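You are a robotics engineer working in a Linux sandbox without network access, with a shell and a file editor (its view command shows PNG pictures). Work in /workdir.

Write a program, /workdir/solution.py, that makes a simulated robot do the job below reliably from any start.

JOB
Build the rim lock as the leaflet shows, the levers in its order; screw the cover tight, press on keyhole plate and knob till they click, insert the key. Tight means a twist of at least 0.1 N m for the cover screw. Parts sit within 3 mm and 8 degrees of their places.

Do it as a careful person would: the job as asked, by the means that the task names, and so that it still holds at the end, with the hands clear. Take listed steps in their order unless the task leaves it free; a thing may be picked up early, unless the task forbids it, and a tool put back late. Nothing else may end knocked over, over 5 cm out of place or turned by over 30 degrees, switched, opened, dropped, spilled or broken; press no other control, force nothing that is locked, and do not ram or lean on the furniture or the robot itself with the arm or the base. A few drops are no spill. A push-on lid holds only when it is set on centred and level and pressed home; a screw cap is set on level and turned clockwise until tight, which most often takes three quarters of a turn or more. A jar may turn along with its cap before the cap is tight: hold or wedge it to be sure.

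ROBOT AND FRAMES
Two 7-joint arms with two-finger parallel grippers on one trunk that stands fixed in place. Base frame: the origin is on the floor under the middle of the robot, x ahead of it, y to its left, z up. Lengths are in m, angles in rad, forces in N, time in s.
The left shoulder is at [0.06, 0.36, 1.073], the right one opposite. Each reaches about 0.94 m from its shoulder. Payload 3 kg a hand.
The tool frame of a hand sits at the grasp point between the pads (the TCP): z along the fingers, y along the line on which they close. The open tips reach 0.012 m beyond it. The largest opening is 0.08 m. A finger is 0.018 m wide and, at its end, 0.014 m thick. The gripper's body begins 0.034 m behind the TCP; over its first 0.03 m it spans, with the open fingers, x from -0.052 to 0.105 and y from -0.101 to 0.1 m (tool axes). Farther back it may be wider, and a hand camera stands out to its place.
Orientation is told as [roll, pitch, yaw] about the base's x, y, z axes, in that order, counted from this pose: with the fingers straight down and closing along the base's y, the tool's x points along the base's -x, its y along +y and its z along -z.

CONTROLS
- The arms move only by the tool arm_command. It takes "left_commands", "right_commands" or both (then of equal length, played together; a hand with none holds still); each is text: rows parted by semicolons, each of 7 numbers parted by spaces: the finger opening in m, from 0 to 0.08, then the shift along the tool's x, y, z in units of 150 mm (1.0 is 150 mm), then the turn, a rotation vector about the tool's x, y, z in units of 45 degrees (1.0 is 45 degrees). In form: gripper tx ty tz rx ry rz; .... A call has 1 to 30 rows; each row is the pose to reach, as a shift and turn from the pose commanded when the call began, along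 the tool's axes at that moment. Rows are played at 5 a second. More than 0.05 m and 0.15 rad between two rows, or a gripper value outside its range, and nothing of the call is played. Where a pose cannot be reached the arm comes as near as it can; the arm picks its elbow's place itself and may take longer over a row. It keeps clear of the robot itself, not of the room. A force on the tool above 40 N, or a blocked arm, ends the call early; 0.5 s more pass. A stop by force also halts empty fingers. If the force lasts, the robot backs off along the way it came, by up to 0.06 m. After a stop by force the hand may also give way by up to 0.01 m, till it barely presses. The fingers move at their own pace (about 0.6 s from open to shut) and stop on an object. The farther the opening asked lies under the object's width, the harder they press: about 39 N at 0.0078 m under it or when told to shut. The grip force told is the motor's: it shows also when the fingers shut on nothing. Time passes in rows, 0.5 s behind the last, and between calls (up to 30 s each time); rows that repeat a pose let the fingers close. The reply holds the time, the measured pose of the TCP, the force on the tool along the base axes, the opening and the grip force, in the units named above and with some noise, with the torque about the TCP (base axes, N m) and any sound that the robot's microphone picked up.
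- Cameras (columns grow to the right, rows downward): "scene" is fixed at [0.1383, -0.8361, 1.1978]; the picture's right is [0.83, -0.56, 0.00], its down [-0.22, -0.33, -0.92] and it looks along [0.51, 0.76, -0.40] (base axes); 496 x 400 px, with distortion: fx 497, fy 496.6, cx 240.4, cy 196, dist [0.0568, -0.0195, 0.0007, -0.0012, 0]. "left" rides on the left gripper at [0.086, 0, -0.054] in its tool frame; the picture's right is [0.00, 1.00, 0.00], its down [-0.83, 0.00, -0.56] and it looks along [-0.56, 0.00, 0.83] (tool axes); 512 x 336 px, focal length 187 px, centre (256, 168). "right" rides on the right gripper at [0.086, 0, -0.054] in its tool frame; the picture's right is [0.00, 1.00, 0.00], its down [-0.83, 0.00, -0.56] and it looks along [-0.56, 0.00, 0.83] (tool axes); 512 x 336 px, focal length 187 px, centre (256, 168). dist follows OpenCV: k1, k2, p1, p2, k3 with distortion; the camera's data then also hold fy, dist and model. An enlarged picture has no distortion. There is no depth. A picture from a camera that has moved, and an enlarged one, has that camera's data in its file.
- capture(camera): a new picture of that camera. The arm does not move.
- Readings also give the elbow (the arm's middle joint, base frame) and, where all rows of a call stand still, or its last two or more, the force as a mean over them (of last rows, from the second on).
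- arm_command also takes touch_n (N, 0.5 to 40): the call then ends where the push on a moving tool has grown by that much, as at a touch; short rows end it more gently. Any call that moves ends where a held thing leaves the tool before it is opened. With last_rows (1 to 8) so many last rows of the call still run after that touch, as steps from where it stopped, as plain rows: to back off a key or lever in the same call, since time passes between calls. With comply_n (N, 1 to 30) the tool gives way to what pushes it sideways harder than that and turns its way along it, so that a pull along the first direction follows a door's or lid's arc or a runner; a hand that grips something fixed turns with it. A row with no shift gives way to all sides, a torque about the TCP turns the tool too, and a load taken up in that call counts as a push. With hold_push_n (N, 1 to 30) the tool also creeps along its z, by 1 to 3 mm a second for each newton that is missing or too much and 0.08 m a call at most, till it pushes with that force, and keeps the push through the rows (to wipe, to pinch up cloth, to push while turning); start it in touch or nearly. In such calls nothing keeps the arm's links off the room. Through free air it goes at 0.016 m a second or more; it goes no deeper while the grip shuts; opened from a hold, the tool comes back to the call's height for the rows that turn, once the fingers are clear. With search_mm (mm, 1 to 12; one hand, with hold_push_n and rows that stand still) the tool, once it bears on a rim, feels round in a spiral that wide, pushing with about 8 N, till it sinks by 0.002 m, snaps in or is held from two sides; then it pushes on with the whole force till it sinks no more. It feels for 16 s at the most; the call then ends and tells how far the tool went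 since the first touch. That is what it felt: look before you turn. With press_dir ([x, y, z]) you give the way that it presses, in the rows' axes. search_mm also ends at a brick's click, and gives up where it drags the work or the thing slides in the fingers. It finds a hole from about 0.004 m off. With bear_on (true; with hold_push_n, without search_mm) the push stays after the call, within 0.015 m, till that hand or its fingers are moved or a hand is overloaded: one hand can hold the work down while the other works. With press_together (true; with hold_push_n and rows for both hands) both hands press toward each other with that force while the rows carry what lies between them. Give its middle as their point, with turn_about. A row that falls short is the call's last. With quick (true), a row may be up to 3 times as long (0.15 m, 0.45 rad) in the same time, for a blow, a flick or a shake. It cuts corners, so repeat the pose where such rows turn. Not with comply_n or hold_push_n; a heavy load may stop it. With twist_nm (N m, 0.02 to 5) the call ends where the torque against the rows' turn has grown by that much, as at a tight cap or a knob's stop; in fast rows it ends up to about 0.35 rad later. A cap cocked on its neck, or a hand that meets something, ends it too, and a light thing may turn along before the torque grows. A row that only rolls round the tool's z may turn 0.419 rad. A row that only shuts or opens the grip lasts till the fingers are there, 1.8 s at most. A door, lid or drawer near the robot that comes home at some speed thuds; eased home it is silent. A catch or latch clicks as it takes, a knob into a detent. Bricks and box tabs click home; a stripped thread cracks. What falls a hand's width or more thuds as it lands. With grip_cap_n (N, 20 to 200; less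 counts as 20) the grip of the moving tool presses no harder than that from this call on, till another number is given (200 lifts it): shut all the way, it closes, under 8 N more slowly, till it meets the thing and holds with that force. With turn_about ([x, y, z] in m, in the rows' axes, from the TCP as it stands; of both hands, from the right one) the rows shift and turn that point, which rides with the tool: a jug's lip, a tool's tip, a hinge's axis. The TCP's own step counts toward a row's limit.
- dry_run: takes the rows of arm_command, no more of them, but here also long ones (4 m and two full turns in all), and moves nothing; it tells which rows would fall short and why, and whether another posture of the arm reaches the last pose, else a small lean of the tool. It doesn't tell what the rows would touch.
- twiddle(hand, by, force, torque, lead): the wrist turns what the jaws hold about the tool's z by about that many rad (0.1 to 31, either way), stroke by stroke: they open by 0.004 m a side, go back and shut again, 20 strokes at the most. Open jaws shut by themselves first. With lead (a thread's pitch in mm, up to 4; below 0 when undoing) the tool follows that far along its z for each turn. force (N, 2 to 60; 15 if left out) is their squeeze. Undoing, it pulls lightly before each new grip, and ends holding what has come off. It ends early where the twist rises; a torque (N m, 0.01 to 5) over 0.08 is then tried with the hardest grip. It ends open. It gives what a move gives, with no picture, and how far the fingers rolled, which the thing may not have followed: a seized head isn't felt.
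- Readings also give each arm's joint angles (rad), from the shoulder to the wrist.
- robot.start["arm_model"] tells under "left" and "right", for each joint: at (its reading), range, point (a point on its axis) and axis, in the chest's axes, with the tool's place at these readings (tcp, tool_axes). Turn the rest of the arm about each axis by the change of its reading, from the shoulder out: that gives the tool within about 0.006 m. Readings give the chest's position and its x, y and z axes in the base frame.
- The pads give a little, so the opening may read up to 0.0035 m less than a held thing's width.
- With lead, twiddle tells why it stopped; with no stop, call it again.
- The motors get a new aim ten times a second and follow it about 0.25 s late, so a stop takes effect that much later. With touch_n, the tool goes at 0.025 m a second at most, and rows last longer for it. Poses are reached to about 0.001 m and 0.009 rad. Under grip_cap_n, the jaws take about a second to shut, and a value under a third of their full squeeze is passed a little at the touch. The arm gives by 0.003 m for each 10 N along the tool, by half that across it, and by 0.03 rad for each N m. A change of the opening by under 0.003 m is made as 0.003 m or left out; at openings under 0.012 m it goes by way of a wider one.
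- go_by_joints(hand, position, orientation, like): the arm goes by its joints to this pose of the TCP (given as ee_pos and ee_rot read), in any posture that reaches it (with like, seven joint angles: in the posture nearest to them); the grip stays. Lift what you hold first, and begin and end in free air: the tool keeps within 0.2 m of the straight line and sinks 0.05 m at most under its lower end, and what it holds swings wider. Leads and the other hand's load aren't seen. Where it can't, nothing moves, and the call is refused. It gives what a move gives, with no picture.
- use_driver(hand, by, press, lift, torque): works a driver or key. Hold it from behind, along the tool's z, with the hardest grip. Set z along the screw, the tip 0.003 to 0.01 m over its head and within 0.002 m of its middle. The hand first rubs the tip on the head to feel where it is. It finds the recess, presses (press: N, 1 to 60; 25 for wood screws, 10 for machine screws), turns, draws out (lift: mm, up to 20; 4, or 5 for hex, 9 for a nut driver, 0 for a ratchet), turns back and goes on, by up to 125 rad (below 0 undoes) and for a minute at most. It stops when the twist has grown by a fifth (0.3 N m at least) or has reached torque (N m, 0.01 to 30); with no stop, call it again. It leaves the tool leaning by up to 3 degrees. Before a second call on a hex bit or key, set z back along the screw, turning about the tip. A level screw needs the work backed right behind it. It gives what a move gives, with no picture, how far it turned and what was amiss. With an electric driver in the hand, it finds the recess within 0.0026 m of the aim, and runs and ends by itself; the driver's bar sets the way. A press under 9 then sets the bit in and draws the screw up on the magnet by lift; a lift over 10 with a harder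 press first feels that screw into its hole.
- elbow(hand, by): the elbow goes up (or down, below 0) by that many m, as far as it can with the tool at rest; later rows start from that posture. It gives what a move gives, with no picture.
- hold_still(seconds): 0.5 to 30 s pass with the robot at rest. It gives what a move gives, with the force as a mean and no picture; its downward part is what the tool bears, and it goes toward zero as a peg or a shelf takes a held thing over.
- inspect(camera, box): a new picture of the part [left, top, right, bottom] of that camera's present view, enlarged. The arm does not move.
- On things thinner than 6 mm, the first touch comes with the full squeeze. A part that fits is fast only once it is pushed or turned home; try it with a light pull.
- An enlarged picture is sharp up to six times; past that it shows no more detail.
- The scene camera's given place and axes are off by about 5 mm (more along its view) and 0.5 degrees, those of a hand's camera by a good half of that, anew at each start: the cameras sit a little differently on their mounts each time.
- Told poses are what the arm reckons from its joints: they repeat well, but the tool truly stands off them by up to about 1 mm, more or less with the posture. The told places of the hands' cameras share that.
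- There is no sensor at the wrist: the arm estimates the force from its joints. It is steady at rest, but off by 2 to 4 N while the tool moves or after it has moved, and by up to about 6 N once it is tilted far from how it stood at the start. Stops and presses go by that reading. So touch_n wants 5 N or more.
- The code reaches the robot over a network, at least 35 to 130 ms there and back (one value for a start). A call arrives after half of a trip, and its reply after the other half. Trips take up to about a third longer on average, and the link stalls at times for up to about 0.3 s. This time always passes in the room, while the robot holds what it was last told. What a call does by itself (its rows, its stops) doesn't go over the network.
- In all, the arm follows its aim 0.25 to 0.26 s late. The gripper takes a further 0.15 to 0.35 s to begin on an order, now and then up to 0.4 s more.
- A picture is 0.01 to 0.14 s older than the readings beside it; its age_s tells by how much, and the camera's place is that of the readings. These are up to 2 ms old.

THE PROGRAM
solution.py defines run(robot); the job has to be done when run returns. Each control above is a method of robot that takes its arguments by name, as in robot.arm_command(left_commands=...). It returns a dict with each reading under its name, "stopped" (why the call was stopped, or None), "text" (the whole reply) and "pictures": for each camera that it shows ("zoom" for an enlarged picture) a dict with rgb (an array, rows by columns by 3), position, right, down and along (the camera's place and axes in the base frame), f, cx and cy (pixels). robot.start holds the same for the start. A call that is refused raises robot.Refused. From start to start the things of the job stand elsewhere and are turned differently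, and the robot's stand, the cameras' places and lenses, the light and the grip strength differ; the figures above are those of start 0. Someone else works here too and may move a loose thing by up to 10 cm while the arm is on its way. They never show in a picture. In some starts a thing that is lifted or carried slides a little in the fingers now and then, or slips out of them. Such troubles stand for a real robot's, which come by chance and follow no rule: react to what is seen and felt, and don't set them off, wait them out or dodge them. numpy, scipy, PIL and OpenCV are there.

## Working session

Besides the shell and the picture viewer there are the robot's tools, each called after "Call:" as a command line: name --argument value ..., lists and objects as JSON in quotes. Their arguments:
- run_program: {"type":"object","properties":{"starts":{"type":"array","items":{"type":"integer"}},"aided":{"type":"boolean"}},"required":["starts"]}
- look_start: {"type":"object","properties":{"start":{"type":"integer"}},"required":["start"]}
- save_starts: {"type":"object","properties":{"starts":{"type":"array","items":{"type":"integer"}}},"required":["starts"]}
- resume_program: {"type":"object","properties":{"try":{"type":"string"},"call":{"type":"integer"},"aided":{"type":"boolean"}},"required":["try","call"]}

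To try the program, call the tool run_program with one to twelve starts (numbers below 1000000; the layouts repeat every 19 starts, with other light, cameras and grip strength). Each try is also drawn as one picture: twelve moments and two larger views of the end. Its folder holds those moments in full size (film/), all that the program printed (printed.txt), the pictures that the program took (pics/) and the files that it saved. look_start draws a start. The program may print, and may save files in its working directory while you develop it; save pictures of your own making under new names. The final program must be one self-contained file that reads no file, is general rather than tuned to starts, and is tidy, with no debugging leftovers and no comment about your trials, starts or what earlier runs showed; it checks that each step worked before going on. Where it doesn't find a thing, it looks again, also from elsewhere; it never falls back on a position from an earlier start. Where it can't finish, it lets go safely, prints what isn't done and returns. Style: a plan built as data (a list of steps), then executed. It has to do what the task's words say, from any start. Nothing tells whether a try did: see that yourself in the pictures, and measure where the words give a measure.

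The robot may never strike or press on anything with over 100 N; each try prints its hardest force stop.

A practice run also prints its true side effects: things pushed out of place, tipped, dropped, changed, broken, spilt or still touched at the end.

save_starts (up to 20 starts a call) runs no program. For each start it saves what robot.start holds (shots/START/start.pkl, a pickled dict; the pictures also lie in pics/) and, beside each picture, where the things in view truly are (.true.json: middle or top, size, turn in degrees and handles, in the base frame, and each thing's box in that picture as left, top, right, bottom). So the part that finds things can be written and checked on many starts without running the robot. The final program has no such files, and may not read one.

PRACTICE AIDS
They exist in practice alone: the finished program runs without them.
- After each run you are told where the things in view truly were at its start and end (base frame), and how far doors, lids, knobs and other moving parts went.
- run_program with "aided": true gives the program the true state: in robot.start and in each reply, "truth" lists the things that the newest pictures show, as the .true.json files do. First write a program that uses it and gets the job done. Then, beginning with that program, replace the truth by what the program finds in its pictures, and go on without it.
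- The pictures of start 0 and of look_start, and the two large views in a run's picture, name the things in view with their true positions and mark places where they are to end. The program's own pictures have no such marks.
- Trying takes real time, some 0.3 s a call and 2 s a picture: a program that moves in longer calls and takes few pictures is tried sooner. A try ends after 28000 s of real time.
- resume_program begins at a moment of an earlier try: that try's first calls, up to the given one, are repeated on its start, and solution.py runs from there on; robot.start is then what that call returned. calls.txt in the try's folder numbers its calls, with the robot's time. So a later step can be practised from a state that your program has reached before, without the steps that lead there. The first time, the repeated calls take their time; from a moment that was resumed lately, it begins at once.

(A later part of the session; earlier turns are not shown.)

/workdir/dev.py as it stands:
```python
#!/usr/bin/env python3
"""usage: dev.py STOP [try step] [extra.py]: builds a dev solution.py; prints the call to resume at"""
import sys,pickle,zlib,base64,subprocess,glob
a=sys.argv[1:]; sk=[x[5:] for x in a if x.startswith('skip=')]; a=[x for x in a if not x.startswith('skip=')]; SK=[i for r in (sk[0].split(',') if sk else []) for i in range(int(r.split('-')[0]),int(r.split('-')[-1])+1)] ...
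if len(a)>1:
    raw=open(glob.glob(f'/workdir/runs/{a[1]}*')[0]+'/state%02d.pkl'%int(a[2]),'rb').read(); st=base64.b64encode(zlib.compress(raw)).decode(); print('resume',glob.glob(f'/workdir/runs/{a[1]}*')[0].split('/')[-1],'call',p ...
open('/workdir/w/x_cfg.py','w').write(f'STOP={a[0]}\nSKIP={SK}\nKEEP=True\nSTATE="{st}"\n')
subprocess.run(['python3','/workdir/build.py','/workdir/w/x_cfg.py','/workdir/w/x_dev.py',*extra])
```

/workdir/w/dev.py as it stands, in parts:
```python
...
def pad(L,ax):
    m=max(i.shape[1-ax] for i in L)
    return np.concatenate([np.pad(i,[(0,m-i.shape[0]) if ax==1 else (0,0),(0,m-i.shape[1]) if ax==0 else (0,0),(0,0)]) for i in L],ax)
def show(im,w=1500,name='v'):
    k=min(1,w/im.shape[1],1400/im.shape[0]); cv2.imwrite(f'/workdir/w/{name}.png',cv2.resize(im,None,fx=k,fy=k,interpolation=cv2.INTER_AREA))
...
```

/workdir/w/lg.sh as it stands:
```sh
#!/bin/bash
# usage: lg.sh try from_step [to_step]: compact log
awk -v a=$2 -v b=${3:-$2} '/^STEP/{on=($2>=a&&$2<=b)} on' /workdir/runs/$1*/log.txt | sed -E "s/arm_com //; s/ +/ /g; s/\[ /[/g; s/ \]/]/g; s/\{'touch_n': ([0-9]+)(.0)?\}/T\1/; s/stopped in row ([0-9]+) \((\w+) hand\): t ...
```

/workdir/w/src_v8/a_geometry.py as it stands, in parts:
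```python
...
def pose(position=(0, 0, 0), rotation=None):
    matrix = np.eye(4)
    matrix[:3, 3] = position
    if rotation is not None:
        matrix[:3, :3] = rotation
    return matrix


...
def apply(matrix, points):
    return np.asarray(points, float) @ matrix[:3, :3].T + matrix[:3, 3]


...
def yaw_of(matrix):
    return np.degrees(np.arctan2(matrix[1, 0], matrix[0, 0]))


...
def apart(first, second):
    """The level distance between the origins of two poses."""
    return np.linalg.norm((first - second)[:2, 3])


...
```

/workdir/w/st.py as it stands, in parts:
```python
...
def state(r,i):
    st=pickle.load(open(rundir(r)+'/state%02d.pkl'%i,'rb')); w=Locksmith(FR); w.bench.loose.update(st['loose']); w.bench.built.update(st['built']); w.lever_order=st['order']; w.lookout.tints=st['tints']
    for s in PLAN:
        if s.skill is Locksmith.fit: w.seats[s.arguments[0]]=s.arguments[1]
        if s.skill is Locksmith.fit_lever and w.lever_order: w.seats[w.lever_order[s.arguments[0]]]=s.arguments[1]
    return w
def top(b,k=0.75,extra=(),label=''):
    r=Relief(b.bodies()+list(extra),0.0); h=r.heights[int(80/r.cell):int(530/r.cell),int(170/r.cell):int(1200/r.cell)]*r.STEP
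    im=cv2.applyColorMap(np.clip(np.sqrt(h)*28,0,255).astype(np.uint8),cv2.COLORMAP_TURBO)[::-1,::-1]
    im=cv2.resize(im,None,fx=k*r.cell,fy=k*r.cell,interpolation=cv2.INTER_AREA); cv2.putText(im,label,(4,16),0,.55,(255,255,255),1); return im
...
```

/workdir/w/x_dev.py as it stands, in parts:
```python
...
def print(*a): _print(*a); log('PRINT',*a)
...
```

```bash
cd /workdir/runs; for d in 03[0-8]_*; do echo "$d: $(grep -h PRINT $d/log.txt 2>/dev/null | sed 's/PRINT //; s/fit the //; s/the //g' | uniq -c | awk '{c=$1; $1=""; printf "%s%s;", $0, (c>1? " x" c: "")}' | cut -c1-420)"; done | grep -v ": $"
```

```text
030_start20:  latch: latch slipped out of left hand; latch: latch is not where it was; latch: latch was not found x5; FAILED 5;
030_start21:  latch: latch is not where it was; tighten first screw: first screw did not get tight; rose: fingers met something on their way to rose; rose: rose was not in hand as it was taken x2; rose: right arm was stopped on its way; rose: lock is not where it was; rose: left arm was stopped on its way; rose: right arm was stopped on its way; FAILED 23; right arm was stopped on its way; key: lock is not where it was; key: righ
030_start22:  bolt: bolt slipped out of right hand; bolt: bolt is not where it was; key: key does not sit right; knob: knob does not sit right;
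030_start23:  latch: latch is not where it was; fit lever 1: fingers did not shut on red lever; fit lever 1: no way to take red lever; fit lever 1: fingers did not shut on red lever x2; fit lever 1: no way to take red lever x3; FAILED 10; fit lever 2: fingers did not shut on yellow lever x6; fit lever 2: no way to take yellow lever; FAILED 11;
031_start24:  spring: spring did not go into its place x3; tighten second screw: second screw did not get tight x3;
031_start25:  spring: spring did not go into its place; spring: fingers did not shut on spring; spring: no way to take spring; spring: spring was not found; spring: no way to take spring x3; FAILED 7; fit lever 5: fingers did not shut on white lever; tighten first screw: first screw did not get tight; tighten second screw: controller broke call off; robot may have moved; key: key does not sit right;
031_start26:  fit lever 5: fingers did not shut on white lever; first screw: first screw does not show in its place; first screw: no way to take first screw; first screw: first screw was not found x5; FAILED 16; tighten first screw: no way to take first screw; tighten first screw: first screw was not found x2; tighten first screw: no way to take first screw; tighten first screw: first screw was not found; tighten first screw: no 
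031_start27:  spring: no way to take spring x7; FAILED 7; fit lever 5: white lever slipped out of right hand; fit lever 5: white lever is not where it was; tighten first screw: right arm was stopped on its way x7; FAILED 17; while standing back: right arm was stopped on its way;
031_start28:  draw rack into reach: no way to take rack x7; FAILED 2; spring: spring did not go into its place; spring: spring does not sit right; spring: no way to take spring x2; spring: spring was not found; spring: no way to take spring; spring: fingers did not shut on spring; FAILED 7;
031_start29:  latch: latch is not where it was; snib: no way to put snib in its place; snib: no way to take case x5; snib: case was not found; FAILED 6; fit lever 1: red lever slipped out of right hand; fit lever 1: red lever does not show in its place; tighten second screw: second screw did not get tight; key: key does not sit right;
031_start30:  spring: spring did not go into its place; fit lever 4: blue lever slipped out of right hand; fit lever 4: blue lever is not where it was; fit lever 4: no way to take blue lever x5; FAILED 13; first screw: first screw does not show in its place; first screw: no way to take first screw; first screw: first screw was not found; first screw: no way to take first screw x2; first screw: first screw was not found; first scr
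031_start31:  latch: fingers met something on their way to latch; latch: no way to take latch x5; latch: fingers met something on their way to latch; FAILED 5; bolt: bolt slipped out of left hand; CRASH tempt; FAILED 9;
031_start32:  snib: snib did not go into its place; spring: spring did not go into its place; spring: spring met something as it was laid down x3; spring: spring did not go into its place; spring: spring met something as it was laid down x2; FAILED 7; spring met something as it was laid down; bolt: spring met something as it was laid down; bolt: right arm was stopped on its way x6; FAILED 8; while standing back: right arm was sto
031_start33:  bolt: bolt slipped out of left hand; bolt: bolt is not where it was; fit lever 4: blue lever slipped out of right hand; fit lever 4: no way to take blue lever x6; FAILED 13; tighten first screw: lock is not where it was; tighten first screw: first screw did not get tight x3; rose: right arm was stopped on its way x7; FAILED 23; while standing back: right arm was stopped on its way;
031_start34:  follower: fingers did not shut on follower; fit lever 5: fingers did not shut on white lever; tighten first screw: first screw did not get tight x3;
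031_start35:  latch: latch slipped out of right hand; latch: latch is not where it was; bolt: bolt is not where it was; bolt: no way to take bolt x3; tighten first screw: first screw did not get tight x7; FAILED 17; spindle: spindle slipped out of right hand; spindle: fingers did not shut on spindle; spindle: spindle was not found; spindle: spindle does not lie still;
032_start36:  fit lever 2: fingers did not shut on yellow lever; first screw: first screw does not lie still; tighten first screw: first screw did not get tight; CRASH ^^^^^; FAILED 17;
032_start37:  latch: fingers met something on their way to latch x4; bolt: bolt slipped out of right hand; tighten first screw: left arm was stopped on its way; tighten first screw: right arm was stopped on its way x2; FAILED 17; second screw: right arm was stopped on its way x8; FAILED 18; while standing back: right arm was stopped on its way;
032_start38:  fit lever 1: red lever slipped out of left hand; tighten first screw: first screw did not get tight; CRASH ^^^^^; FAILED 17;
032_start39:  latch: latch slipped out of right hand; first screw: fingers did not shut on first screw; first screw: no way to take first screw to its place x7; FAILED 16; tighten first screw: no way to take first screw to its place; tighten first screw: right arm was stopped on its way x2; FAILED 17; while standing back: right arm was stopped on its way;
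032_start40:  follower: fingers did not shut on follower; CRASH ^^^^^; FAILED 19;
032_start41:  fit lever 5: white lever slipped out of left hand; fit lever 5: white lever is not where it was; fit lever 5: fingers did not shut on white lever; tighten first screw: first screw did not get tight; CRASH ^^^^^; FAILED 17;
032_start42:  follower: follower is not where it was; cover: cover was not in hand as it was taken; first screw: first screw does not lie still x2; CRASH ^^^^^; FAILED 17;
032_start43:  bolt: bolt does not lie still x8; FAILED 8; cover: cover is not where it was; tighten first screw: first screw did not get tight; CRASH ^^^^^; FAILED 17;
032_start44:  second screw: second screw does not lie still; second screw: fingers met something on their way to second screw; second screw: no way to take second screw to its place; CRASH ^^^^^; FAILED 19;
032_start45:  snib: snib does not lie still x8; FAILED 6; fit lever 4: blue lever slipped out of right hand; tighten first screw: first screw did not get tight; CRASH ^^^^^; FAILED 17;
032_start46:  follower: follower slipped out of left hand; fit lever 1: no way to put red lever in its place x6; fit lever 1: case was not found; fit lever 1: no way to put red lever in its place; FAILED 10; fit lever 2: no way to put yellow lever in its place x6; fit lever 2: case was not found; fit lever 2: no way to put yellow lever in its place; FAILED 11;
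032_start47:  CRASH 1056, in look; FAILED 21;
034_start20:  tighten first screw: first screw is not tight yet x8; FAILED 17; second screw: fingers met something on their way to second screw x8; FAILED 18;
034_start23:  key: right arm was stopped on its way;
034_start24:  follower: follower is not where it was;
034_start25:  key: key does not sit right x8; FAILED 24;
034_start28:  rose: rose did not go into its place;
036_start20:  CRASH grasp = self.approach(arm, name, choose); FAILED 3; CRASH grasp = self.approach(arm, name, choose); FAILED 15;
036_start21:  CRASH grasp = self.approach(arm, name, choose); FAILED 2; CRASH grasp = self.approach(arm, name, choose); FAILED 3;
036_start27:  CRASH grasp = self.approach(arm, name, choose); FAILED 3; CRASH grasp = self.approach(arm, name, choose); FAILED 15;
036_start29:  CRASH grasp = self.approach(arm, name, choose); FAILED 3; CRASH grasp = self.approach(arm, name, choose); FAILED 15;
037_start20:  tighten first screw: first screw is not tight yet x3; tighten second screw: second screw is not tight yet x3;
037_start21:  tighten first screw: first screw is not tight yet x5; tighten second screw: second screw is not tight yet x3;
037_start27:  cover: cover slipped out of right hand; cover: cover was not found x7; FAILED 15; first screw: no way to put first screw in its place; first screw: case was not found x7; FAILED 16;
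037_start29:  tighten first screw: no way to take screwdriver x8; FAILED 18; tighten second screw: right arm was stopped on its way; tighten second screw: second screw is not tight yet x3; put screwdriver back: screwdriver slipped out of right hand;
038_start48:  latch: latch is not where it was; link: no way to put link in its place x2; link: case was not found x6; FAILED 9;
038_start52:  key: right arm was stopped on its way; knob: knob did not go into its place;
038_start53:  tighten first screw: first screw is not tight yet x2; knob: knob slipped out of right hand;
038_start54:  fit lever 4: blue lever slipped out of left hand;
038_start55:  latch: latch slipped out of right hand; latch: latch does not show in its place; bolt: bolt met something as it was laid down x2; bolt: bolt is not where it was; fit lever 5: white lever slipped out of right hand; tighten first screw: first screw is not tight yet;
038_start56:  tighten first screw: first screw is not tight yet x4;
038_start57:  latch: latch slipped out of left hand; bolt: bolt slipped out of left hand; bolt: fingers met something on their way to bolt; fit lever 2: fingers did not shut on yellow lever; fit lever 4: fingers did not shut on blue lever; fit lever 4: no way to take blue lever to its place; fit lever 4: blue lever was not found x6; FAILED 13; fit lever 5: fingers did not shut on white lever x8; FAILED 14;
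038_start58:  fit lever 2: yellow lever is not where it was; spindle: spindle did not go into its place;
038_start59:  tighten first screw: first screw is not tight yet x4;
```

```bash
cd /workdir/runs; for d in 031_start27 031_start29 031_start30 031_start33 032_start45 038_start49 038_start55; do echo "== $d"; grep -n "PRINT.*lever slipped out of the right" $d/log.txt | cut -d: -f1 | while read n; do sed -n "$((n-5)),$((n+14))p" $d/log.txt | grep "TRUE\|PRINT\|left the tool" | cut -c1-150; done; grep "view_lock case" $d/log.txt | tail -1 | cut -c1-90; done; grep -c . 038_start49/log.txt; ls 038_start49 | grep -v fit | head -30
```

```text
== 031_start27
PRINT fit lever 5: the white lever slipped out of the right hand
PRINT fit lever 5: the white lever is not where it was
  fit190 view_lock case p=[758.37 -91.77 742.91] yaw -90.4 tilt 0.3 share 0.74 n 425 d0=[-
== 031_start29
PRINT fit lever 1: the red lever slipped out of the right hand
PRINT fit lever 1: the red lever does not show in its place
  fit180 view_lock case p=[778.64 -89.27 742.99] yaw -87.8 tilt 0.3 share 0.63 n 319 d0=[-
== 031_start30
    TRUE blue lever [690.  10. 744.] -156.0 0
  #428 arm_com r rows=18  p=[709.7 -23.5 794.7] w=0.0 F=[-0.5  1.2  2.1] t=739 stopped in row 10 (right hand): the held thing left the tool; the comma
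PRINT fit lever 4: the blue lever slipped out of the right hand
PRINT fit lever 4: the blue lever is not where it was
  fit155 view_lock case p=[746.88 -91.28 743.07] yaw -81.7 tilt 0.3 share 0.77 n 316 d0=[2
== 031_start33
    TRUE blue lever [675.   2. 741.] -120.0 0
  #421 arm_com r rows=9  p=[694.4 -30.2 794.3] w=0.0 F=[-1.3 -0.5 -0.3] t=691 stopped in row 5 (right hand): the held thing left the tool; the command
PRINT fit lever 4: the blue lever slipped out of the right hand
PRINT fit lever 4: no way to take the blue lever
  fit161 view_lock case p=[767.08 -79.34 743.  ] yaw -88.1 tilt 0.2 share 0.77 n 423 d0=[ 
== 032_start45
PRINT fit lever 4: the blue lever slipped out of the right hand
  fit114 view_lock case p=[748.36 -90.44 743.74] yaw -89.7 tilt 0.5 share 0.66 n 400 d0=[3
== 038_start49
    TRUE red lever [708. -74. 749.] -78.0 8
  #363 arm_com r rows=18  p=[727.1 -91.  794.2] w=0.0 F=[-1.9  1.4 -1.5] t=622 stopped in row 16 (right hand): the held thing left the tool; the comma
PRINT fit lever 1: the red lever slipped out of the right hand
PRINT fit lever 1: the red lever does not show in its place
    TRUE yellow lever [703. -86. 751.] -79.0 8
  #513 arm_com r rows=18  p=[726.8 -90.6 795.1] w=0.0 F=[-0.9  0.9 -1.2] t=852 left_mean force: [-0.58, -1.58, 0.49] | right_mean force: [-0.82, 1.45,
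PRINT fit lever 2: the yellow lever slipped out of the right hand
PRINT fit lever 2: the yellow lever does not show in its place
  fit294 view_lock case p=[741.26 -90.37 742.82] yaw -81.7 tilt 0.1 share 0.82 n 1012 d0=[
== 038_start55
    TRUE white lever [642.   3. 741.] -129.0 0
  #513 arm_com r rows=10  p=[678.1 -30.8 793.4] w=0.0 F=[ 1.2 -2.9  0.1] t=827 stopped in row 5 (right hand): the held thing left the tool; the comman
PRINT fit lever 5: the white lever slipped out of the right hand
  fit204 view_lock case p=[752.4  -99.23 743.2 ] yaw -90.5 tilt 0.2 share 0.84 n 415 d0=[-
907
calls.txt
film
film.png
log.txt
pics
printed.txt
solution.py
state01.pkl
state02.pkl
state03.pkl
state04.pkl
state05.pkl
state06.pkl
state07.pkl
state08.pkl
state09.pkl
state10.pkl
state11.pkl
```

```bash
cd /workdir; W=200 w/lg.sh 038_start49 10 | grep -v fit_among | sed -n '14,52p'; echo; W=200 w/lg.sh 038_start49 11 | grep -v fit_among | sed -n '18,40p'; for d in 031_start30 031_start33; do echo == $d;  W=170 w/lg.sh $d 13 | grep -A14 "left the tool" | grep "TRUE\|fit\|PRINT\|left the"; done
```

```text
 #349 l r5 T12 p=[686.9 60.1 758.7] w=24.8 F=[-1.5 1.3 1.9] t=591 
 TRUE red lever [680. 58. 742.] -165.0 0
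 #350 l r6 T7 p=[687.5 59.7 752.4] w=24.8 F=[2.1 -0.1 3.] t=592 
 #351 l r1 p=[687.5 59.7 752.4] w=24.8 F=[1.2 0.5 3.2] t=593 
 #352 l r1 p=[688.1 59.4 752.3] w=33.2 F=[2.2 0.1 2.5] t=595
 #353 l r5 p=[688. 59.4 781.6] w=32.8 F=[1.5 -0.5 -1.] t=596 
 #354 l r20 p=[620.1 290. 931.5] w=32.8 F=[1. 0.3 0.9] t=601 
 #355 l r12 p=[579.9 427.9 930.7] w=32.8 F=[1.1 -1. 0.3] t=604
 #356 r r20 p=[686.7 62.7 850.1] w=13.6 F=[0.4 0.2 -1.3] t=608 
 #357 r r1 p=[686.9 62.6 850.6] w=32.8 F=[0.7 0.1 -1.4] t=610
 #358 r r15 T12 p=[687. 62.4 782.5] w=32.8 F=[-1.4 -0.7 -1.2] t=613 
 fit116 check lever p=[707.28 63.98 740.35] yaw -165.3 tilt 0.1 share 0.83 n 292 d0=[-0.38 3.22 0.35] [0.01 0.05 -0.35]
 #360 r r3 p=[687.6 59.5 767.2] w=32.8 F=[-1. -0.2 -1.] t=614 
 #361 r r10 T7 p=[687.9 59.7 752.3] w=32.8 F=[0.1 -0.1 1.5] t=617 
 #362 r r1 p=[688. 59.9 752.3] w=24.8 F=[0.3 0.4 2.5] t=618
 TRUE red lever [708. -74. 749.] -78.0 8
 #363 r r18 p=[727.1 -91. 794.2] w=0.0 F=[-1.9 1.4 -1.5] t=622 stopped in row 16 (right hand): the held thing left the tool; the commanded pose is now the measured one
PRINT fit lever 1: the red lever slipped out of the right hand
 #364 l r18 p=[570.3 111.1 849.5] w=32.8 F=[1.3 0. 0.6] t=626 
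 #365 l r1 p=[570.1 110.7 849.5] w=79.6 F=[1. 0.8 0.4] t=628
 fit117 view_lock case p=[741.03 -91.58 743.34] yaw -81.8 tilt 0.1 share 0.77 n 608 d0=[-0.14 0.08 0.31] [-0.1 0.11 -0.04]
 fit118 view_lock case p=[741.05 -90.28 742.77] yaw -81.7 tilt 0.1 share 0.82 n 1010 d0=[-1.28 0.2 -0.58] [-0.02 -0.21 0.06]
 fit119 sits lever p=[720.14 -73.01 749.06] yaw -82.1 tilt 0.2 share 0.32 n 161 d0=[0.63 -4.02 -0.29] [-0.14 0.12 -0.29]
PRINT fit lever 1: the red lever does not show in its place
 #370 l r17 p=[579.9 428. 930.4] w=79.6 F=[-0.3 0.7 0.7] t=634
 #371 r r20 p=[660.3 -67. 975.2] w=0.0 F=[-0.9 -0.3 -0.8] t=638 
 #372 r r7 p=[641. -60. 975.1] w=0.0 F=[0.2 -0.6 -1.1] t=640
 #373 r r1 p=[641. -59.9 975.1] w=80.0 F=[0.2 -0.6 -1.1] t=642
 #381 r r14 p=[651.8 -154.8 975.4] w=80.0 F=[-1.9 0.8 -1.7] t=646
 #389 r r15 p=[698. -72.6 849.6] w=80.0 F=[-0.6 0.2 0.3] t=659 
 #391 r r16 p=[702.7 -83. 849.4] w=80.0 F=[-1.3 -0.5 -0.8] t=663
 fit149 confirm lever p=[701.9 -48.54 747.96] yaw -77.9 tilt 10.7 share 0.62 n 382 d0=[-0.18 -1.06 -0.9] [-1.82 0.62 0.91]
PRINT fit lever 1: no way to take the red lever to its place
 #393 r r11 p=[666.1 -181.8 995.1] w=80.0 F=[-1.3 0.2 -1.6] t=667
 #401 r r14 p=[594.1 -91.9 995.7] w=80.0 F=[-1.5 -0.7 -0.2] t=670 
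 #407 r r11 p=[698.3 -72.9 850.] w=80.0 F=[-0.6 -1.6 -0.9] t=683 
 #409 r r16 p=[702.6 -83.8 849.8] w=80.0 F=[-1. 1.1 -0.1] t=687 
 fit179 confirm lever p=[703.16 -48.13 747.93] yaw -78.5 tilt 8.5 share 0.59 n 375 d0=[-0.42 0.77 -0.78] [-1.01 -0.08 0.01]
PRINT fit lever 1: no way to take the red lever to its place

 #501 l r1 p=[687. 60.9 752.3] w=33.2 F=[1.2 1.4 2.] t=824
 #502 l r5 p=[686.7 60.8 781.6] w=33.2 F=[2. -0.7 0.5] t=825 
 #503 l r20 p=[619.2 291.4 930.] w=33.2 F=[1.4 -0.9 1.6] t=830 
 #504 l r12 p=[578.9 428.9 930.4] w=33.2 F=[1.4 -0.3 -0.2] t=833
 #505 r r20 p=[686.8 62.1 849.] w=80.0 F=[-0.3 -0.2 0.] t=838 
 #506 r r1 p=[687. 62. 849.1] w=33.2 F=[-0.3 -0.1 0.1] t=839
 #507 r r15 T12 p=[686.3 62.2 782.3] w=33.2 F=[0. 0.5 0.8] t=843 
 fit292 check lever p=[705.29 65.72 740.11] yaw -164.4 tilt 0.0 share 0.79 n 278 d0=[1.09 1.02 0.11] [0.02 0.03 0.62]
 #509 r r3 p=[686.1 61. 766.6] w=33.2 F=[1. -0.3 -1.6] t=844 
 #510 r r10 T7 p=[686.2 61.1 752.1] w=33.2 F=[-1.2 -0.6 3.2] t=847 
 #511 r r1 p=[686.4 60.9 752.2] w=28.0 F=[-0.7 0.3 0.] t=848 stopped in row 1 (right hand): the force on the tool passed its limit at 40 N (the readings are from after the stop); the commanded pose is
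 #512 r r1 p=[686.2 60.9 752.1] w=24.8 F=[-0.9 0. -0.4] t=849
 TRUE yellow lever [703. -86. 751.] -79.0 8
 #513 r r18 p=[726.8 -90.6 795.1] w=0.0 F=[-0.9 0.9 -1.2] t=852 stopped in row 17 (right hand): the held thing left the tool; the commanded pose is now the measured one
PRINT fit lever 2: the yellow lever slipped out of the right hand
 #514 l r18 p=[568.9 111.4 851.6] w=33.2 F=[0.9 0.2 0.2] t=857
 #515 l r1 p=[568.6 111. 851.6] w=79.6 F=[1.5 0.1 -1.1] t=858
 fit293 view_lock case p=[740.97 -91.68 742.93] yaw -81.8 tilt 0.1 share 0.80 n 611 d0=[0.09 -0.07 -0.41] [-0.12 0.04 0.01]
 fit294 view_lock case p=[741.26 -90.37 742.82] yaw -81.7 tilt 0.1 share 0.82 n 1012 d0=[-1.25 0.47 -0.11] [0.06 -0.24 0.06]
 fit295 sits lever p=[724.1 -71.38 752.22] yaw -82.4 tilt 0.7 share 0.23 n 132 d0=[-0.53 0.2 0.22] [0.15 0.54 -0.64]
PRINT fit lever 2: the yellow lever does not show in its place
 #520 l r17 p=[578.7 429.3 930.2] w=79.6 F=[0.3 -0.9 0.7] t=864
 #521 r r20 p=[660. -66. 975.3] w=0.0 F=[1.7 -1.2 -0.7] t=869
== 031_start30
 #428 r r18 p=[709.7 -23.5 794.7] w=0.0 F=[-0.5 1.2 2.1] t=739 stopped in row 10 (right hand): the held thing left the tool; the commanded pose is now the measured one
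PRINT fit lever 4: the blue lever slipped out of the right hand
 fit92 check lever p=[719.09 -10.38 767.15] yaw -117.3 tilt 0.2 share 0.34 n 116 d0=[4.41 3.02 0.] [-0. -0.01 -0.28]
 fit93 check lever p=[712.55 -10.32 758.39] yaw -111.1 tilt 23.1 share 0.41 n 121 d0=[7.35 -2.86 -8.74] [18.34 -14. 8.19]
PRINT fit lever 4: the blue lever is not where it was
 fit94 spot lever p=[713.38 19.84 742.22] yaw -155.5 tilt 0.6 share 0.61 n 488 d0=[-0.36 0.3 -0.78] [0.38 0.44 -0.26]
 fit95 spot lever p=[713.38 19.84 742.22] yaw -155.5 tilt 0.6 share 0.61 n 488 d0=[-0.36 0.26 -0.78] [0.38 0.44 -0.18]
 fit96 spot lever p=[713.38 19.84 742.22] yaw -155.5 tilt 0.6 share 0.61 n 488 d0=[-0.36 0.27 -0.78] [0.38 0.44 -0.21]
 fit97 spot lever p=[727.21 -71.24 753.87] yaw -81.7 tilt 0.7 share 0.45 n 150 d0=[0.17 1.58 -2.63] [0.68 0.11 0.93]
== 031_start33
 #421 r r9 p=[694.4 -30.2 794.3] w=0.0 F=[-1.3 -0.5 -0.3] t=691 stopped in row 5 (right hand): the held thing left the tool; the commanded pose is now the measured one
PRINT fit lever 4: the blue lever slipped out of the right hand
PRINT fit lever 4: no way to take the blue lever
 fit100 spot lever p=[689.39 25.55 737.8] yaw -120.7 tilt 0.6 share 0.85 n 657 d0=[-0.65 1.33 -2.2] [0.55 0.35 0.02]
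 fit101 spot lever p=[689.39 25.55 737.79] yaw -120.7 tilt 0.7 share 0.85 n 658 d0=[-0.65 1.31 -2.21] [0.56 0.35 0.06]
 fit102 spot lever p=[764.32 -61.35 740.] yaw -87.4 tilt 0.0 share 0.00 n 0 d0=[0. 0. -0.] [0. -0. -0.]
 fit103 spot lever p=[730.51 152.69 740.] yaw -87.6 tilt 0.0 share 0.00 n 0 d0=[0. 0. 0.] [-0. 0. -0.]
 fit104 spot lever p=[811.83 -81.58 740.] yaw 92.0 tilt 0.0 share 0.00 n 0 d0=[-0. 0. 0.] [0. 0. -0.]
 fit105 spot lever p=[767.47 -60.77 740.] yaw -100.2 tilt 0.0 share 0.00 n 0 d0=[0. 0. 0.] [-0. 0. -0.]
 fit106 spot lever p=[799.28 -85.64 740.] yaw 89.1 tilt 0.0 share 0.00 n 0 d0=[0. -0. 0.] [0. 0. -0.]
```

```bash
cd /workdir/w; cat > t1.py <<'E'
from st import *
for r in ['038_start%d'%i for i in range(48,60)]+['034_start%d'%i for i in range(20,32)]:
    try: a=state(r,2); b=state(r,4)
    except Exception as e: print(r,e); continue
    far=lambda w: apart(w.bench.pose('case')@pose((26,54,0)),pose(w.right.shoulder))
    d=a.bench.pose('screwdriver'); 
    print(r,int(r[-2:])%19,'case',a.bench.pose('case')[:2,3],'%.0f'%yaw_of(a.bench.pose('case')),'->',b.bench.pose('case')[:2,3],'far %.0f -> %.0f'%(far(a),far(b)),'driver tip',d[:2,3],'end',apply(d,(0,0,204))[:2])
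show(pad([top(state('038_start48',2).bench),top(state('038_start48',9).bench)],1),1560)
E
python3 t1.py; cat t_plan5.py
```

```text
038_start48 10 case [815.88 -56.33] -90 -> [785.78 -84.72] far 857 -> 819 driver tip [699.7    7.37] end [ 699.55 -196.23]
038_start49 11 case [779.36 -78.13] -82 -> [741.39 -92.88] far 820 -> 779 driver tip [599.37  55.92] end [ 637.92 -143.99]
038_start50 12 case [773.38 -46.3 ] -95 -> [741.64 -61.87] far 816 -> 781 driver tip [591.65  81.1 ] end [ 606.07 -121.98]
038_start51 13 case [794.61 -57.96] -81 -> [753.46 -73.62] far 841 -> 798 driver tip [612.86  21.69] end [ 580.53 -179.32]
038_start52 14 case [806.41 -64.1 ] -88 -> [766.78 -79.62] far 846 -> 803 driver tip [591.45  44.17] end [ 615.17 -158.03]
038_start53 15 case [790.64 -64.65] -107 -> [758.6  -76.93] far 815 -> 781 driver tip [596.59  43.23] end [ 609.88 -159.93]
038_start54 16 case [761.94 -66.89] -84 -> [736.57 -75.73] far 806 -> 779 driver tip [625.34  38.67] end [ 601.64 -163.54]
038_start55 17 case [769.05 -92.27] -91 -> [750.49 -99.25] far 800 -> 780 driver tip [606.37   1.27] end [ 625.58 -201.42]
038_start56 18 case [796.9  -61.66] -93 -> [757.01 -75.4 ] far 834 -> 792 driver tip [672.4   53.91] end [ 617.18 -142.05]
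038_start57 0 case [782.52 -74.02] -69 -> [742.79 -88.17] far 831 -> 789 driver tip [628.33  39.  ] end [ 593.36 -161.57]
038_start58 1 case [775.64 -53.62] -98 -> [746.39 -65.32] far 813 -> 781 driver tip [613.69  22.05] end [ 614.03 -181.55]
038_start59 2 case [799.58 -82.88] -80 -> [ 757.16 -100.55] far 839 -> 793 driver tip [636.5   32.92] end [ 596.04 -166.61]
034_start20 1 case [775.81 -53.13] -98 -> [746.7  -66.62] far 813 -> 781 driver tip [613.77 -96.36] end [613.77 -96.36]
034_start21 2 case [798.55 -85.45] -80 -> [756.85 -98.99] far 837 -> 793 driver tip [612.44 -84.25] end [612.44 -84.26]
034_start22 3 case [794.74 -85.15] -98 -> [757.15 -98.08] far 821 -> 781 driver tip [614.72 -57.78] end [614.71 -57.81]
034_start23 4 case [809.03 -75.7 ] -89 -> [768.35 -93.47] far 845 -> 800 driver tip [ 602.92 -109.98] end [ 602.95 -110.07]
034_start24 5 case [805.4  -89.17] -94 -> [ 764.85 -103.94] far 833 -> 790 driver tip [625.3  -85.23] end [625.32 -85.25]
034_start25 6 case [799.2 -65.1] -101 -> [757.44 -80.83] far 829 -> 784 driver tip [617.48 -33.72] end [617.48 -33.74]
034_start26 7 case [785.41 -73.66] -89 -> [745.94 -88.67] far 822 -> 780 driver tip [623.46 -79.21] end [623.47 -79.2 ]
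034_start27 8 case [799.76 -78.88] -91 -> [758.76 -94.11] far 833 -> 789 driver tip [641.11 -75.78] end [641.11 -75.78]
034_start28 9 case [774.56 -51.89] -92 -> [739.03 -64.69] far 817 -> 779 driver tip [619.55 -73.55] end [619.56 -73.57]
034_start29 10 case [810.58 -55.77] -89 -> [781.88 -86.9 ] far 852 -> 815 driver tip [ 694.85 -113.67] end [ 694.85 -113.68]
034_start30 11 case [778.72 -78.21] -82 -> [743.83 -91.22] far 819 -> 782 driver tip [622.29 -62.27] end [622.28 -62.22]
034_start31 12 case [773.07 -47.81] -95 -> [741.5  -61.28] far 815 -> 780 driver tip [600.62 -39.86] end [600.61 -39.82]
from st import *
import time
def dry(w,name):
    out=[]; b=w.bench; t0=time.process_time()
    def take(arm,name,choose):
        g=choose()
        if g is None: raise Setback('none')
        w.grasp=g; out.append('%s%.0f%s'%(arm.side[0],tilt_of(g.source@g.tool@DOWN),'' if any(g.grip is x for x in KINDS[name].grips) else '*%.0f'%g.grip.width))
    def lay(place,gap): b.loose[name]=place; out[-1]+='>%.0f'%tilt_of(place)
    def slide(arm,name,d):
        g=Planner(b,name).slide(arm,d)
        if g is None: raise Setback('noslide')
        b.put(name,g.target); out.append('S')
    w.take,w.lay_down,w.slide=take,lay,slide; w.park=lambda a:None
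    try: w.fetch(name); out[-1]+='/%.0f'%tilt_of(w.grasp.target@w.grasp.tool@DOWN)
    except Setback as e: out.append('FAIL')
    return ','.join(out)+('(%.0fs)'%(time.process_time()-t0) if time.process_time()-t0>6 else '')
def names(w):
    return [s.arguments[0] if s.skill is Locksmith.fit else w.lever_order[s.arguments[0]] for s in PLAN if s.skill in(Locksmith.fit,Locksmith.fit_lever)]
def build(w,n): w.bench.loose.pop(n); w.bench.built[n]=w.seats[n].pose
if __name__=='__main__':
  if sys.argv[1]=='all':
    for d in sys.argv[2:]:
        w=state(d,4); res=[]
        for n in names(w): res.append(n[:4]+':'+dry(w,n)); build(w,n)
        print(d,' '.join(res),flush=True)
  else:
    rng=np.random.default_rng(1); runs=['031_start%d'%i for i in range(24,36)]
    for name in sys.argv[2:]:
        for rest,side in zip(KINDS[name].rests(),[0,*KINDS[name].sides]):
            if side and side[0]==180: continue
            res=[]
            for k in range(int(sys.argv[1])):
                w=state(runs[rng.integers(12)],4)
                for n in names(w):
                    if n==name: break
                    build(w,n)
                G=Relief(w.bench.bodies(name),0.5); sh=KINDS[name].shape
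                while True:
                    p=flat(rng.uniform(620,800),rng.uniform(-250,200) if name in('latch','bolt','follower','rose') or 'lever' in name else rng.uniform(-300,0),TABLE,rng.uniform(0,360))@shift(*-apply(rest,sh.middle)[:2])@rest
                    c=G.clearance(apply(p,sh.points))
                    if c>-0.1: break
                    if c>-3.1 and G.clearance(apply(p,sh.points)[:,None]).max()<-2.9+apply(p,sh.points)[:,2].max()-TABLE+.2: p=lifted(p,-c); break
                w.bench.loose[name]=p; im=top(w.bench,label=name); res.append(dry(w,name)); "FAIL" in res[-1] and cv2.imwrite("/tmp/f_%s_%d_%d.png"%(name[:4],side and side[1],k),im)
            print(name,side,' | '.join(res),flush=True)
```

View /workdir/w/v.png

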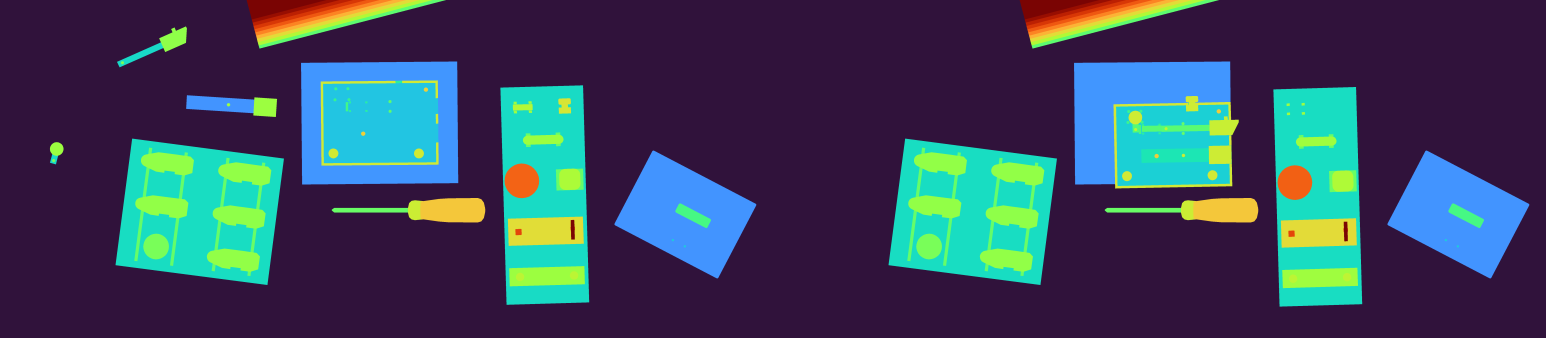

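```bash
cd /workdir; W=170 w/lg.sh 038_start48 9 | sed -n '1,75p' | grep -v "^ #" | head -48
```

```text
STEP 9 fit the link real 800 cpu 50 {'arm_command': 614, 'inspect': 105, 'capture': 7}
 fit76 check case p=[785. -84.17 743.31] yaw -88.7 tilt 0.2 share 0.69 n 346 d0=[0.75 -1.32 -0.16] [-0.1 0.03 0.19]
 fit77 check case p=[785.06 -84.14 743.24] yaw -88.7 tilt 0.1 share 0.72 n 362 d0=[0.73 -1.27 -0.22] [-0.19 0.11 0.16]
 TRUE latch spring [806. -55. 750.] 91.0 16
PRINT fit the link: no way to put the link in its place
 fit78 fit_among case p=[785.9 -83.61 744.25] yaw -88.7 tilt 0.3 share 0.50 n 1322 d0=[-0.92 0.58 -0.31] [-0.06 0.32 0.08]
 fit79 fit_among case p=[786.31 -83.38 743.63] yaw 91.3 tilt 0.4 share 0.30 n 758 d0=[-0.66 0.15 2.08] [0.04 -0.34 -0.12]
 fit80 fit_among case p=[782.11 -97.05 745.18] yaw -89.2 tilt 0.7 share 0.22 n 587 d0=[-0.36 0.07 0.67] [-0.68 -0.14 0.8]
 fit81 fit_among case p=[781.24 -86.57 742.77] yaw 86.2 tilt 0.8 share 0.20 n 514 d0=[0.35 -0.43 -0.23] [-0.85 0.03 0.11]
 fit82 fit_among case p=[783.07 -85.43 743.33] yaw -86.4 tilt 0.8 share 0.23 n 597 d0=[-0.09 0.87 0.32] [0.81 0.05 -0.12]
 fit83 fit_among case p=[772.95 -89.19 741.18] yaw 80.2 tilt 0.5 share 0.20 n 495 d0=[-0.07 -0.25 -0.32] [0.49 0.11 0.64]
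 fit84 fit_among case p=[779.38 -102.8 753.47] yaw 89.1 tilt 0.7 share 0.18 n 461 d0=[-0.35 -0.56 -0.04] [0.49 0.53 -0.3]
 fit85 fit_among case p=[778.22 -115.34 757.04] yaw 87.8 tilt 0.3 share 0.18 n 470 d0=[0.05 -0.14 0.53] [-0.22 -0.15 0.84]
 fit86 fit_among case p=[778.82 -83.29 745.92] yaw -97.3 tilt 1.4 share 0.17 n 451 d0=[0.1 -0.05 -0.08] [-1.11 0.8 0.18]
 fit87 fit_among case p=[773.39 -82.54 741.27] yaw -92.7 tilt 0.2 share 0.16 n 417 d0=[0.07 -0.61 -0.24] [-0.1 0.14 -0.18]
 fit88 fit_among case p=[790.22 -78.52 738.86] yaw -79.6 tilt 0.6 share 0.17 n 451 d0=[0.71 -0.38 0.36] [0.49 -0.38 0.01]
 fit89 fit_among case p=[781.45 -88.07 744.33] yaw 98.0 tilt 0.9 share 0.19 n 485 d0=[0.74 0.14 -0.19] [0.65 -0.64 -0.34]
 fit90 fit_among case p=[785.93 -83.59 744.22] yaw -88.7 tilt 0.3 share 0.50 n 1316 d0=[-0.18 0.18 -0.32] [-0.06 0.34 0.02]
 fit91 fit_among case p=[785.93 -83.59 744.22] yaw -88.7 tilt 0.3 share 0.50 n 1316 d0=[-0.17 0.19 -0.32] [-0.06 0.34 0.05]
 fit92 fit_among case p=[784.92 -86.25 745.25] yaw 90.7 tilt 1.3 share 0.29 n 740 d0=[0.11 0.76 0.71] [0.86 0.97 -0.37]
 fit93 fit_among case p=[785. -70.75 745.03] yaw -89.0 tilt 0.5 share 0.24 n 640 d0=[-0.37 -0.4 0.48] [-0.43 -0.24 -0.18]
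 fit94 fit_among case p=[774.99 -85.28 739.56] yaw 90.8 tilt 0.9 share 0.18 n 460 d0=[0.95 -0.82 -0.45] [-0.84 -0.29 -0.29]
 fit95 fit_among case p=[749.65 -81.14 746.27] yaw -98.4 tilt 0.3 share 0.18 n 452 d0=[0.38 -0.44 0.26] [-0.25 -0.1 -0.]
 fit96 fit_among case p=[778.38 -87.87 745.58] yaw 84.7 tilt 0.6 share 0.18 n 454 d0=[0.24 -0.28 -0.42] [-0.23 0.54 -0.5]
 fit97 fit_among case p=[778.7 -88.76 744.09] yaw -97.1 tilt 1.1 share 0.20 n 520 d0=[1. -0.22 1.08] [0.36 -1.06 0.49]
 fit98 fit_among case p=[782.44 -87.77 741.58] yaw 98.5 tilt 1.1 share 0.19 n 486 d0=[-0.15 -0.4 0.07] [-0.98 -0.52 -0.09]
 fit99 fit_among case p=[776.91 -88.45 747.94] yaw -80.1 tilt 0.5 share 0.16 n 431 d0=[0.05 0.1 0.43] [-0.19 0.45 0.15]
 fit100 fit_among case p=[767.58 -87.26 748.98] yaw -91.2 tilt 0.6 share 0.18 n 466 d0=[0.22 0.48 -0.02] [0.59 0.26 0.21]
 fit101 fit_among case p=[774.55 -76.46 737.21] yaw -171.7 tilt 0.4 share 0.17 n 380 d0=[0.01 0.44 0.2] [0.22 -0.29 0.32]
 fit102 fit_among case p=[785.94 -83.58 744.2] yaw -88.7 tilt 0.4 share 0.50 n 1319 d0=[-0.03 0.04 -0.06] [0.01 0.01 -0.]
 fit103 fit_among case p=[785.95 -83.58 744.19] yaw -88.7 tilt 0.4 share 0.50 n 1319 d0=[-0.01 0.02 -0.03] [0. 0.01 0.]
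 fit104 fit_among case p=[785.94 -83.58 744.19] yaw -88.7 tilt 0.4 share 0.50 n 1317 d0=[-0.01 0.01 -0.02] [0. 0.01 -0.]
 fit105 fit_among case p=[786.2 -83.42 743.82] yaw 91.3 tilt 0.4 share 0.30 n 771 d0=[-0.03 0.12 0.19] [0.01 -0.02 0.01]
 fit106 confirm case p=[785.9 -83.48 743.6] yaw -88.7 tilt 0.5 share 0.47 n 1160 d0=[-0.13 -0. 0.01] [0.35 0.04 0.02]
 fit107 check case p=[784.46 -83.87 743.22] yaw -88.7 tilt 0.5 share 0.71 n 336 d0=[0.36 -1.45 -0.07] [0.01 -0.05 0.04]
 fit108 check case p=[784.62 -83.76 743.09] yaw -88.9 tilt 0.3 share 0.70 n 307 d0=[0.25 -1.29 -0.19] [-0.06 -0.29 -0.17]
 TRUE latch spring [806. -55. 750.] 91.0 0
PRINT fit the link: no way to put the link in its place
 fit109 fit_among case p=[785.85 -83.46 744.12] yaw -88.7 tilt 0.4 share 0.49 n 1290 d0=[0.02 0.33 -0.43] [0.09 0.41 0.1]
 fit110 fit_among case p=[785.85 -83.45 744.12] yaw -88.7 tilt 0.4 share 0.49 n 1292 d0=[0.04 0.32 -0.43] [0.09 0.41 0.09]
 fit111 fit_among case p=[786.11 -83.74 743.49] yaw 91.3 tilt 0.1 share 0.30 n 752 d0=[0.19 0.28 0.44] [0.04 -0.12 0.15]
 fit112 fit_among case p=[784.78 -70.85 744.8] yaw -88.9 tilt 0.2 share 0.22 n 581 d0=[0.17 -0.39 0.26] [-0.02 0.24 0.06]
 fit113 fit_among case p=[789.05 -83.05 739.36] yaw 95.1 tilt 0.4 share 0.22 n 559 d0=[-0.6 0.67 0.86] [0.08 -0.41 -0.22]
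 fit114 fit_among case p=[783.53 -80.16 736.7] yaw 85.9 tilt 2.0 share 0.19 n 490 d0=[0.29 -0.33 -0.31] [-0.98 -1.72 0.81]
 fit115 fit_among case p=[785.92 -88.17 741.89] yaw 103.9 tilt 0.4 share 0.19 n 479 d0=[0.26 0.35 0.38] [-0.36 0.04 0.08]
 fit116 fit_among case p=[773.93 -80.65 761.05] yaw -81.1 tilt 1.9 share 0.19 n 503 d0=[-0.22 -0.02 0.04] [-0.46 1.9 0.06]
 fit117 fit_among case p=[782.58 -80.55 736.57] yaw -96.6 tilt 0.9 share 0.18 n 468 d0=[-0.48 -0.25 -0.44] [-0.87 -0.07 -0.1]
```

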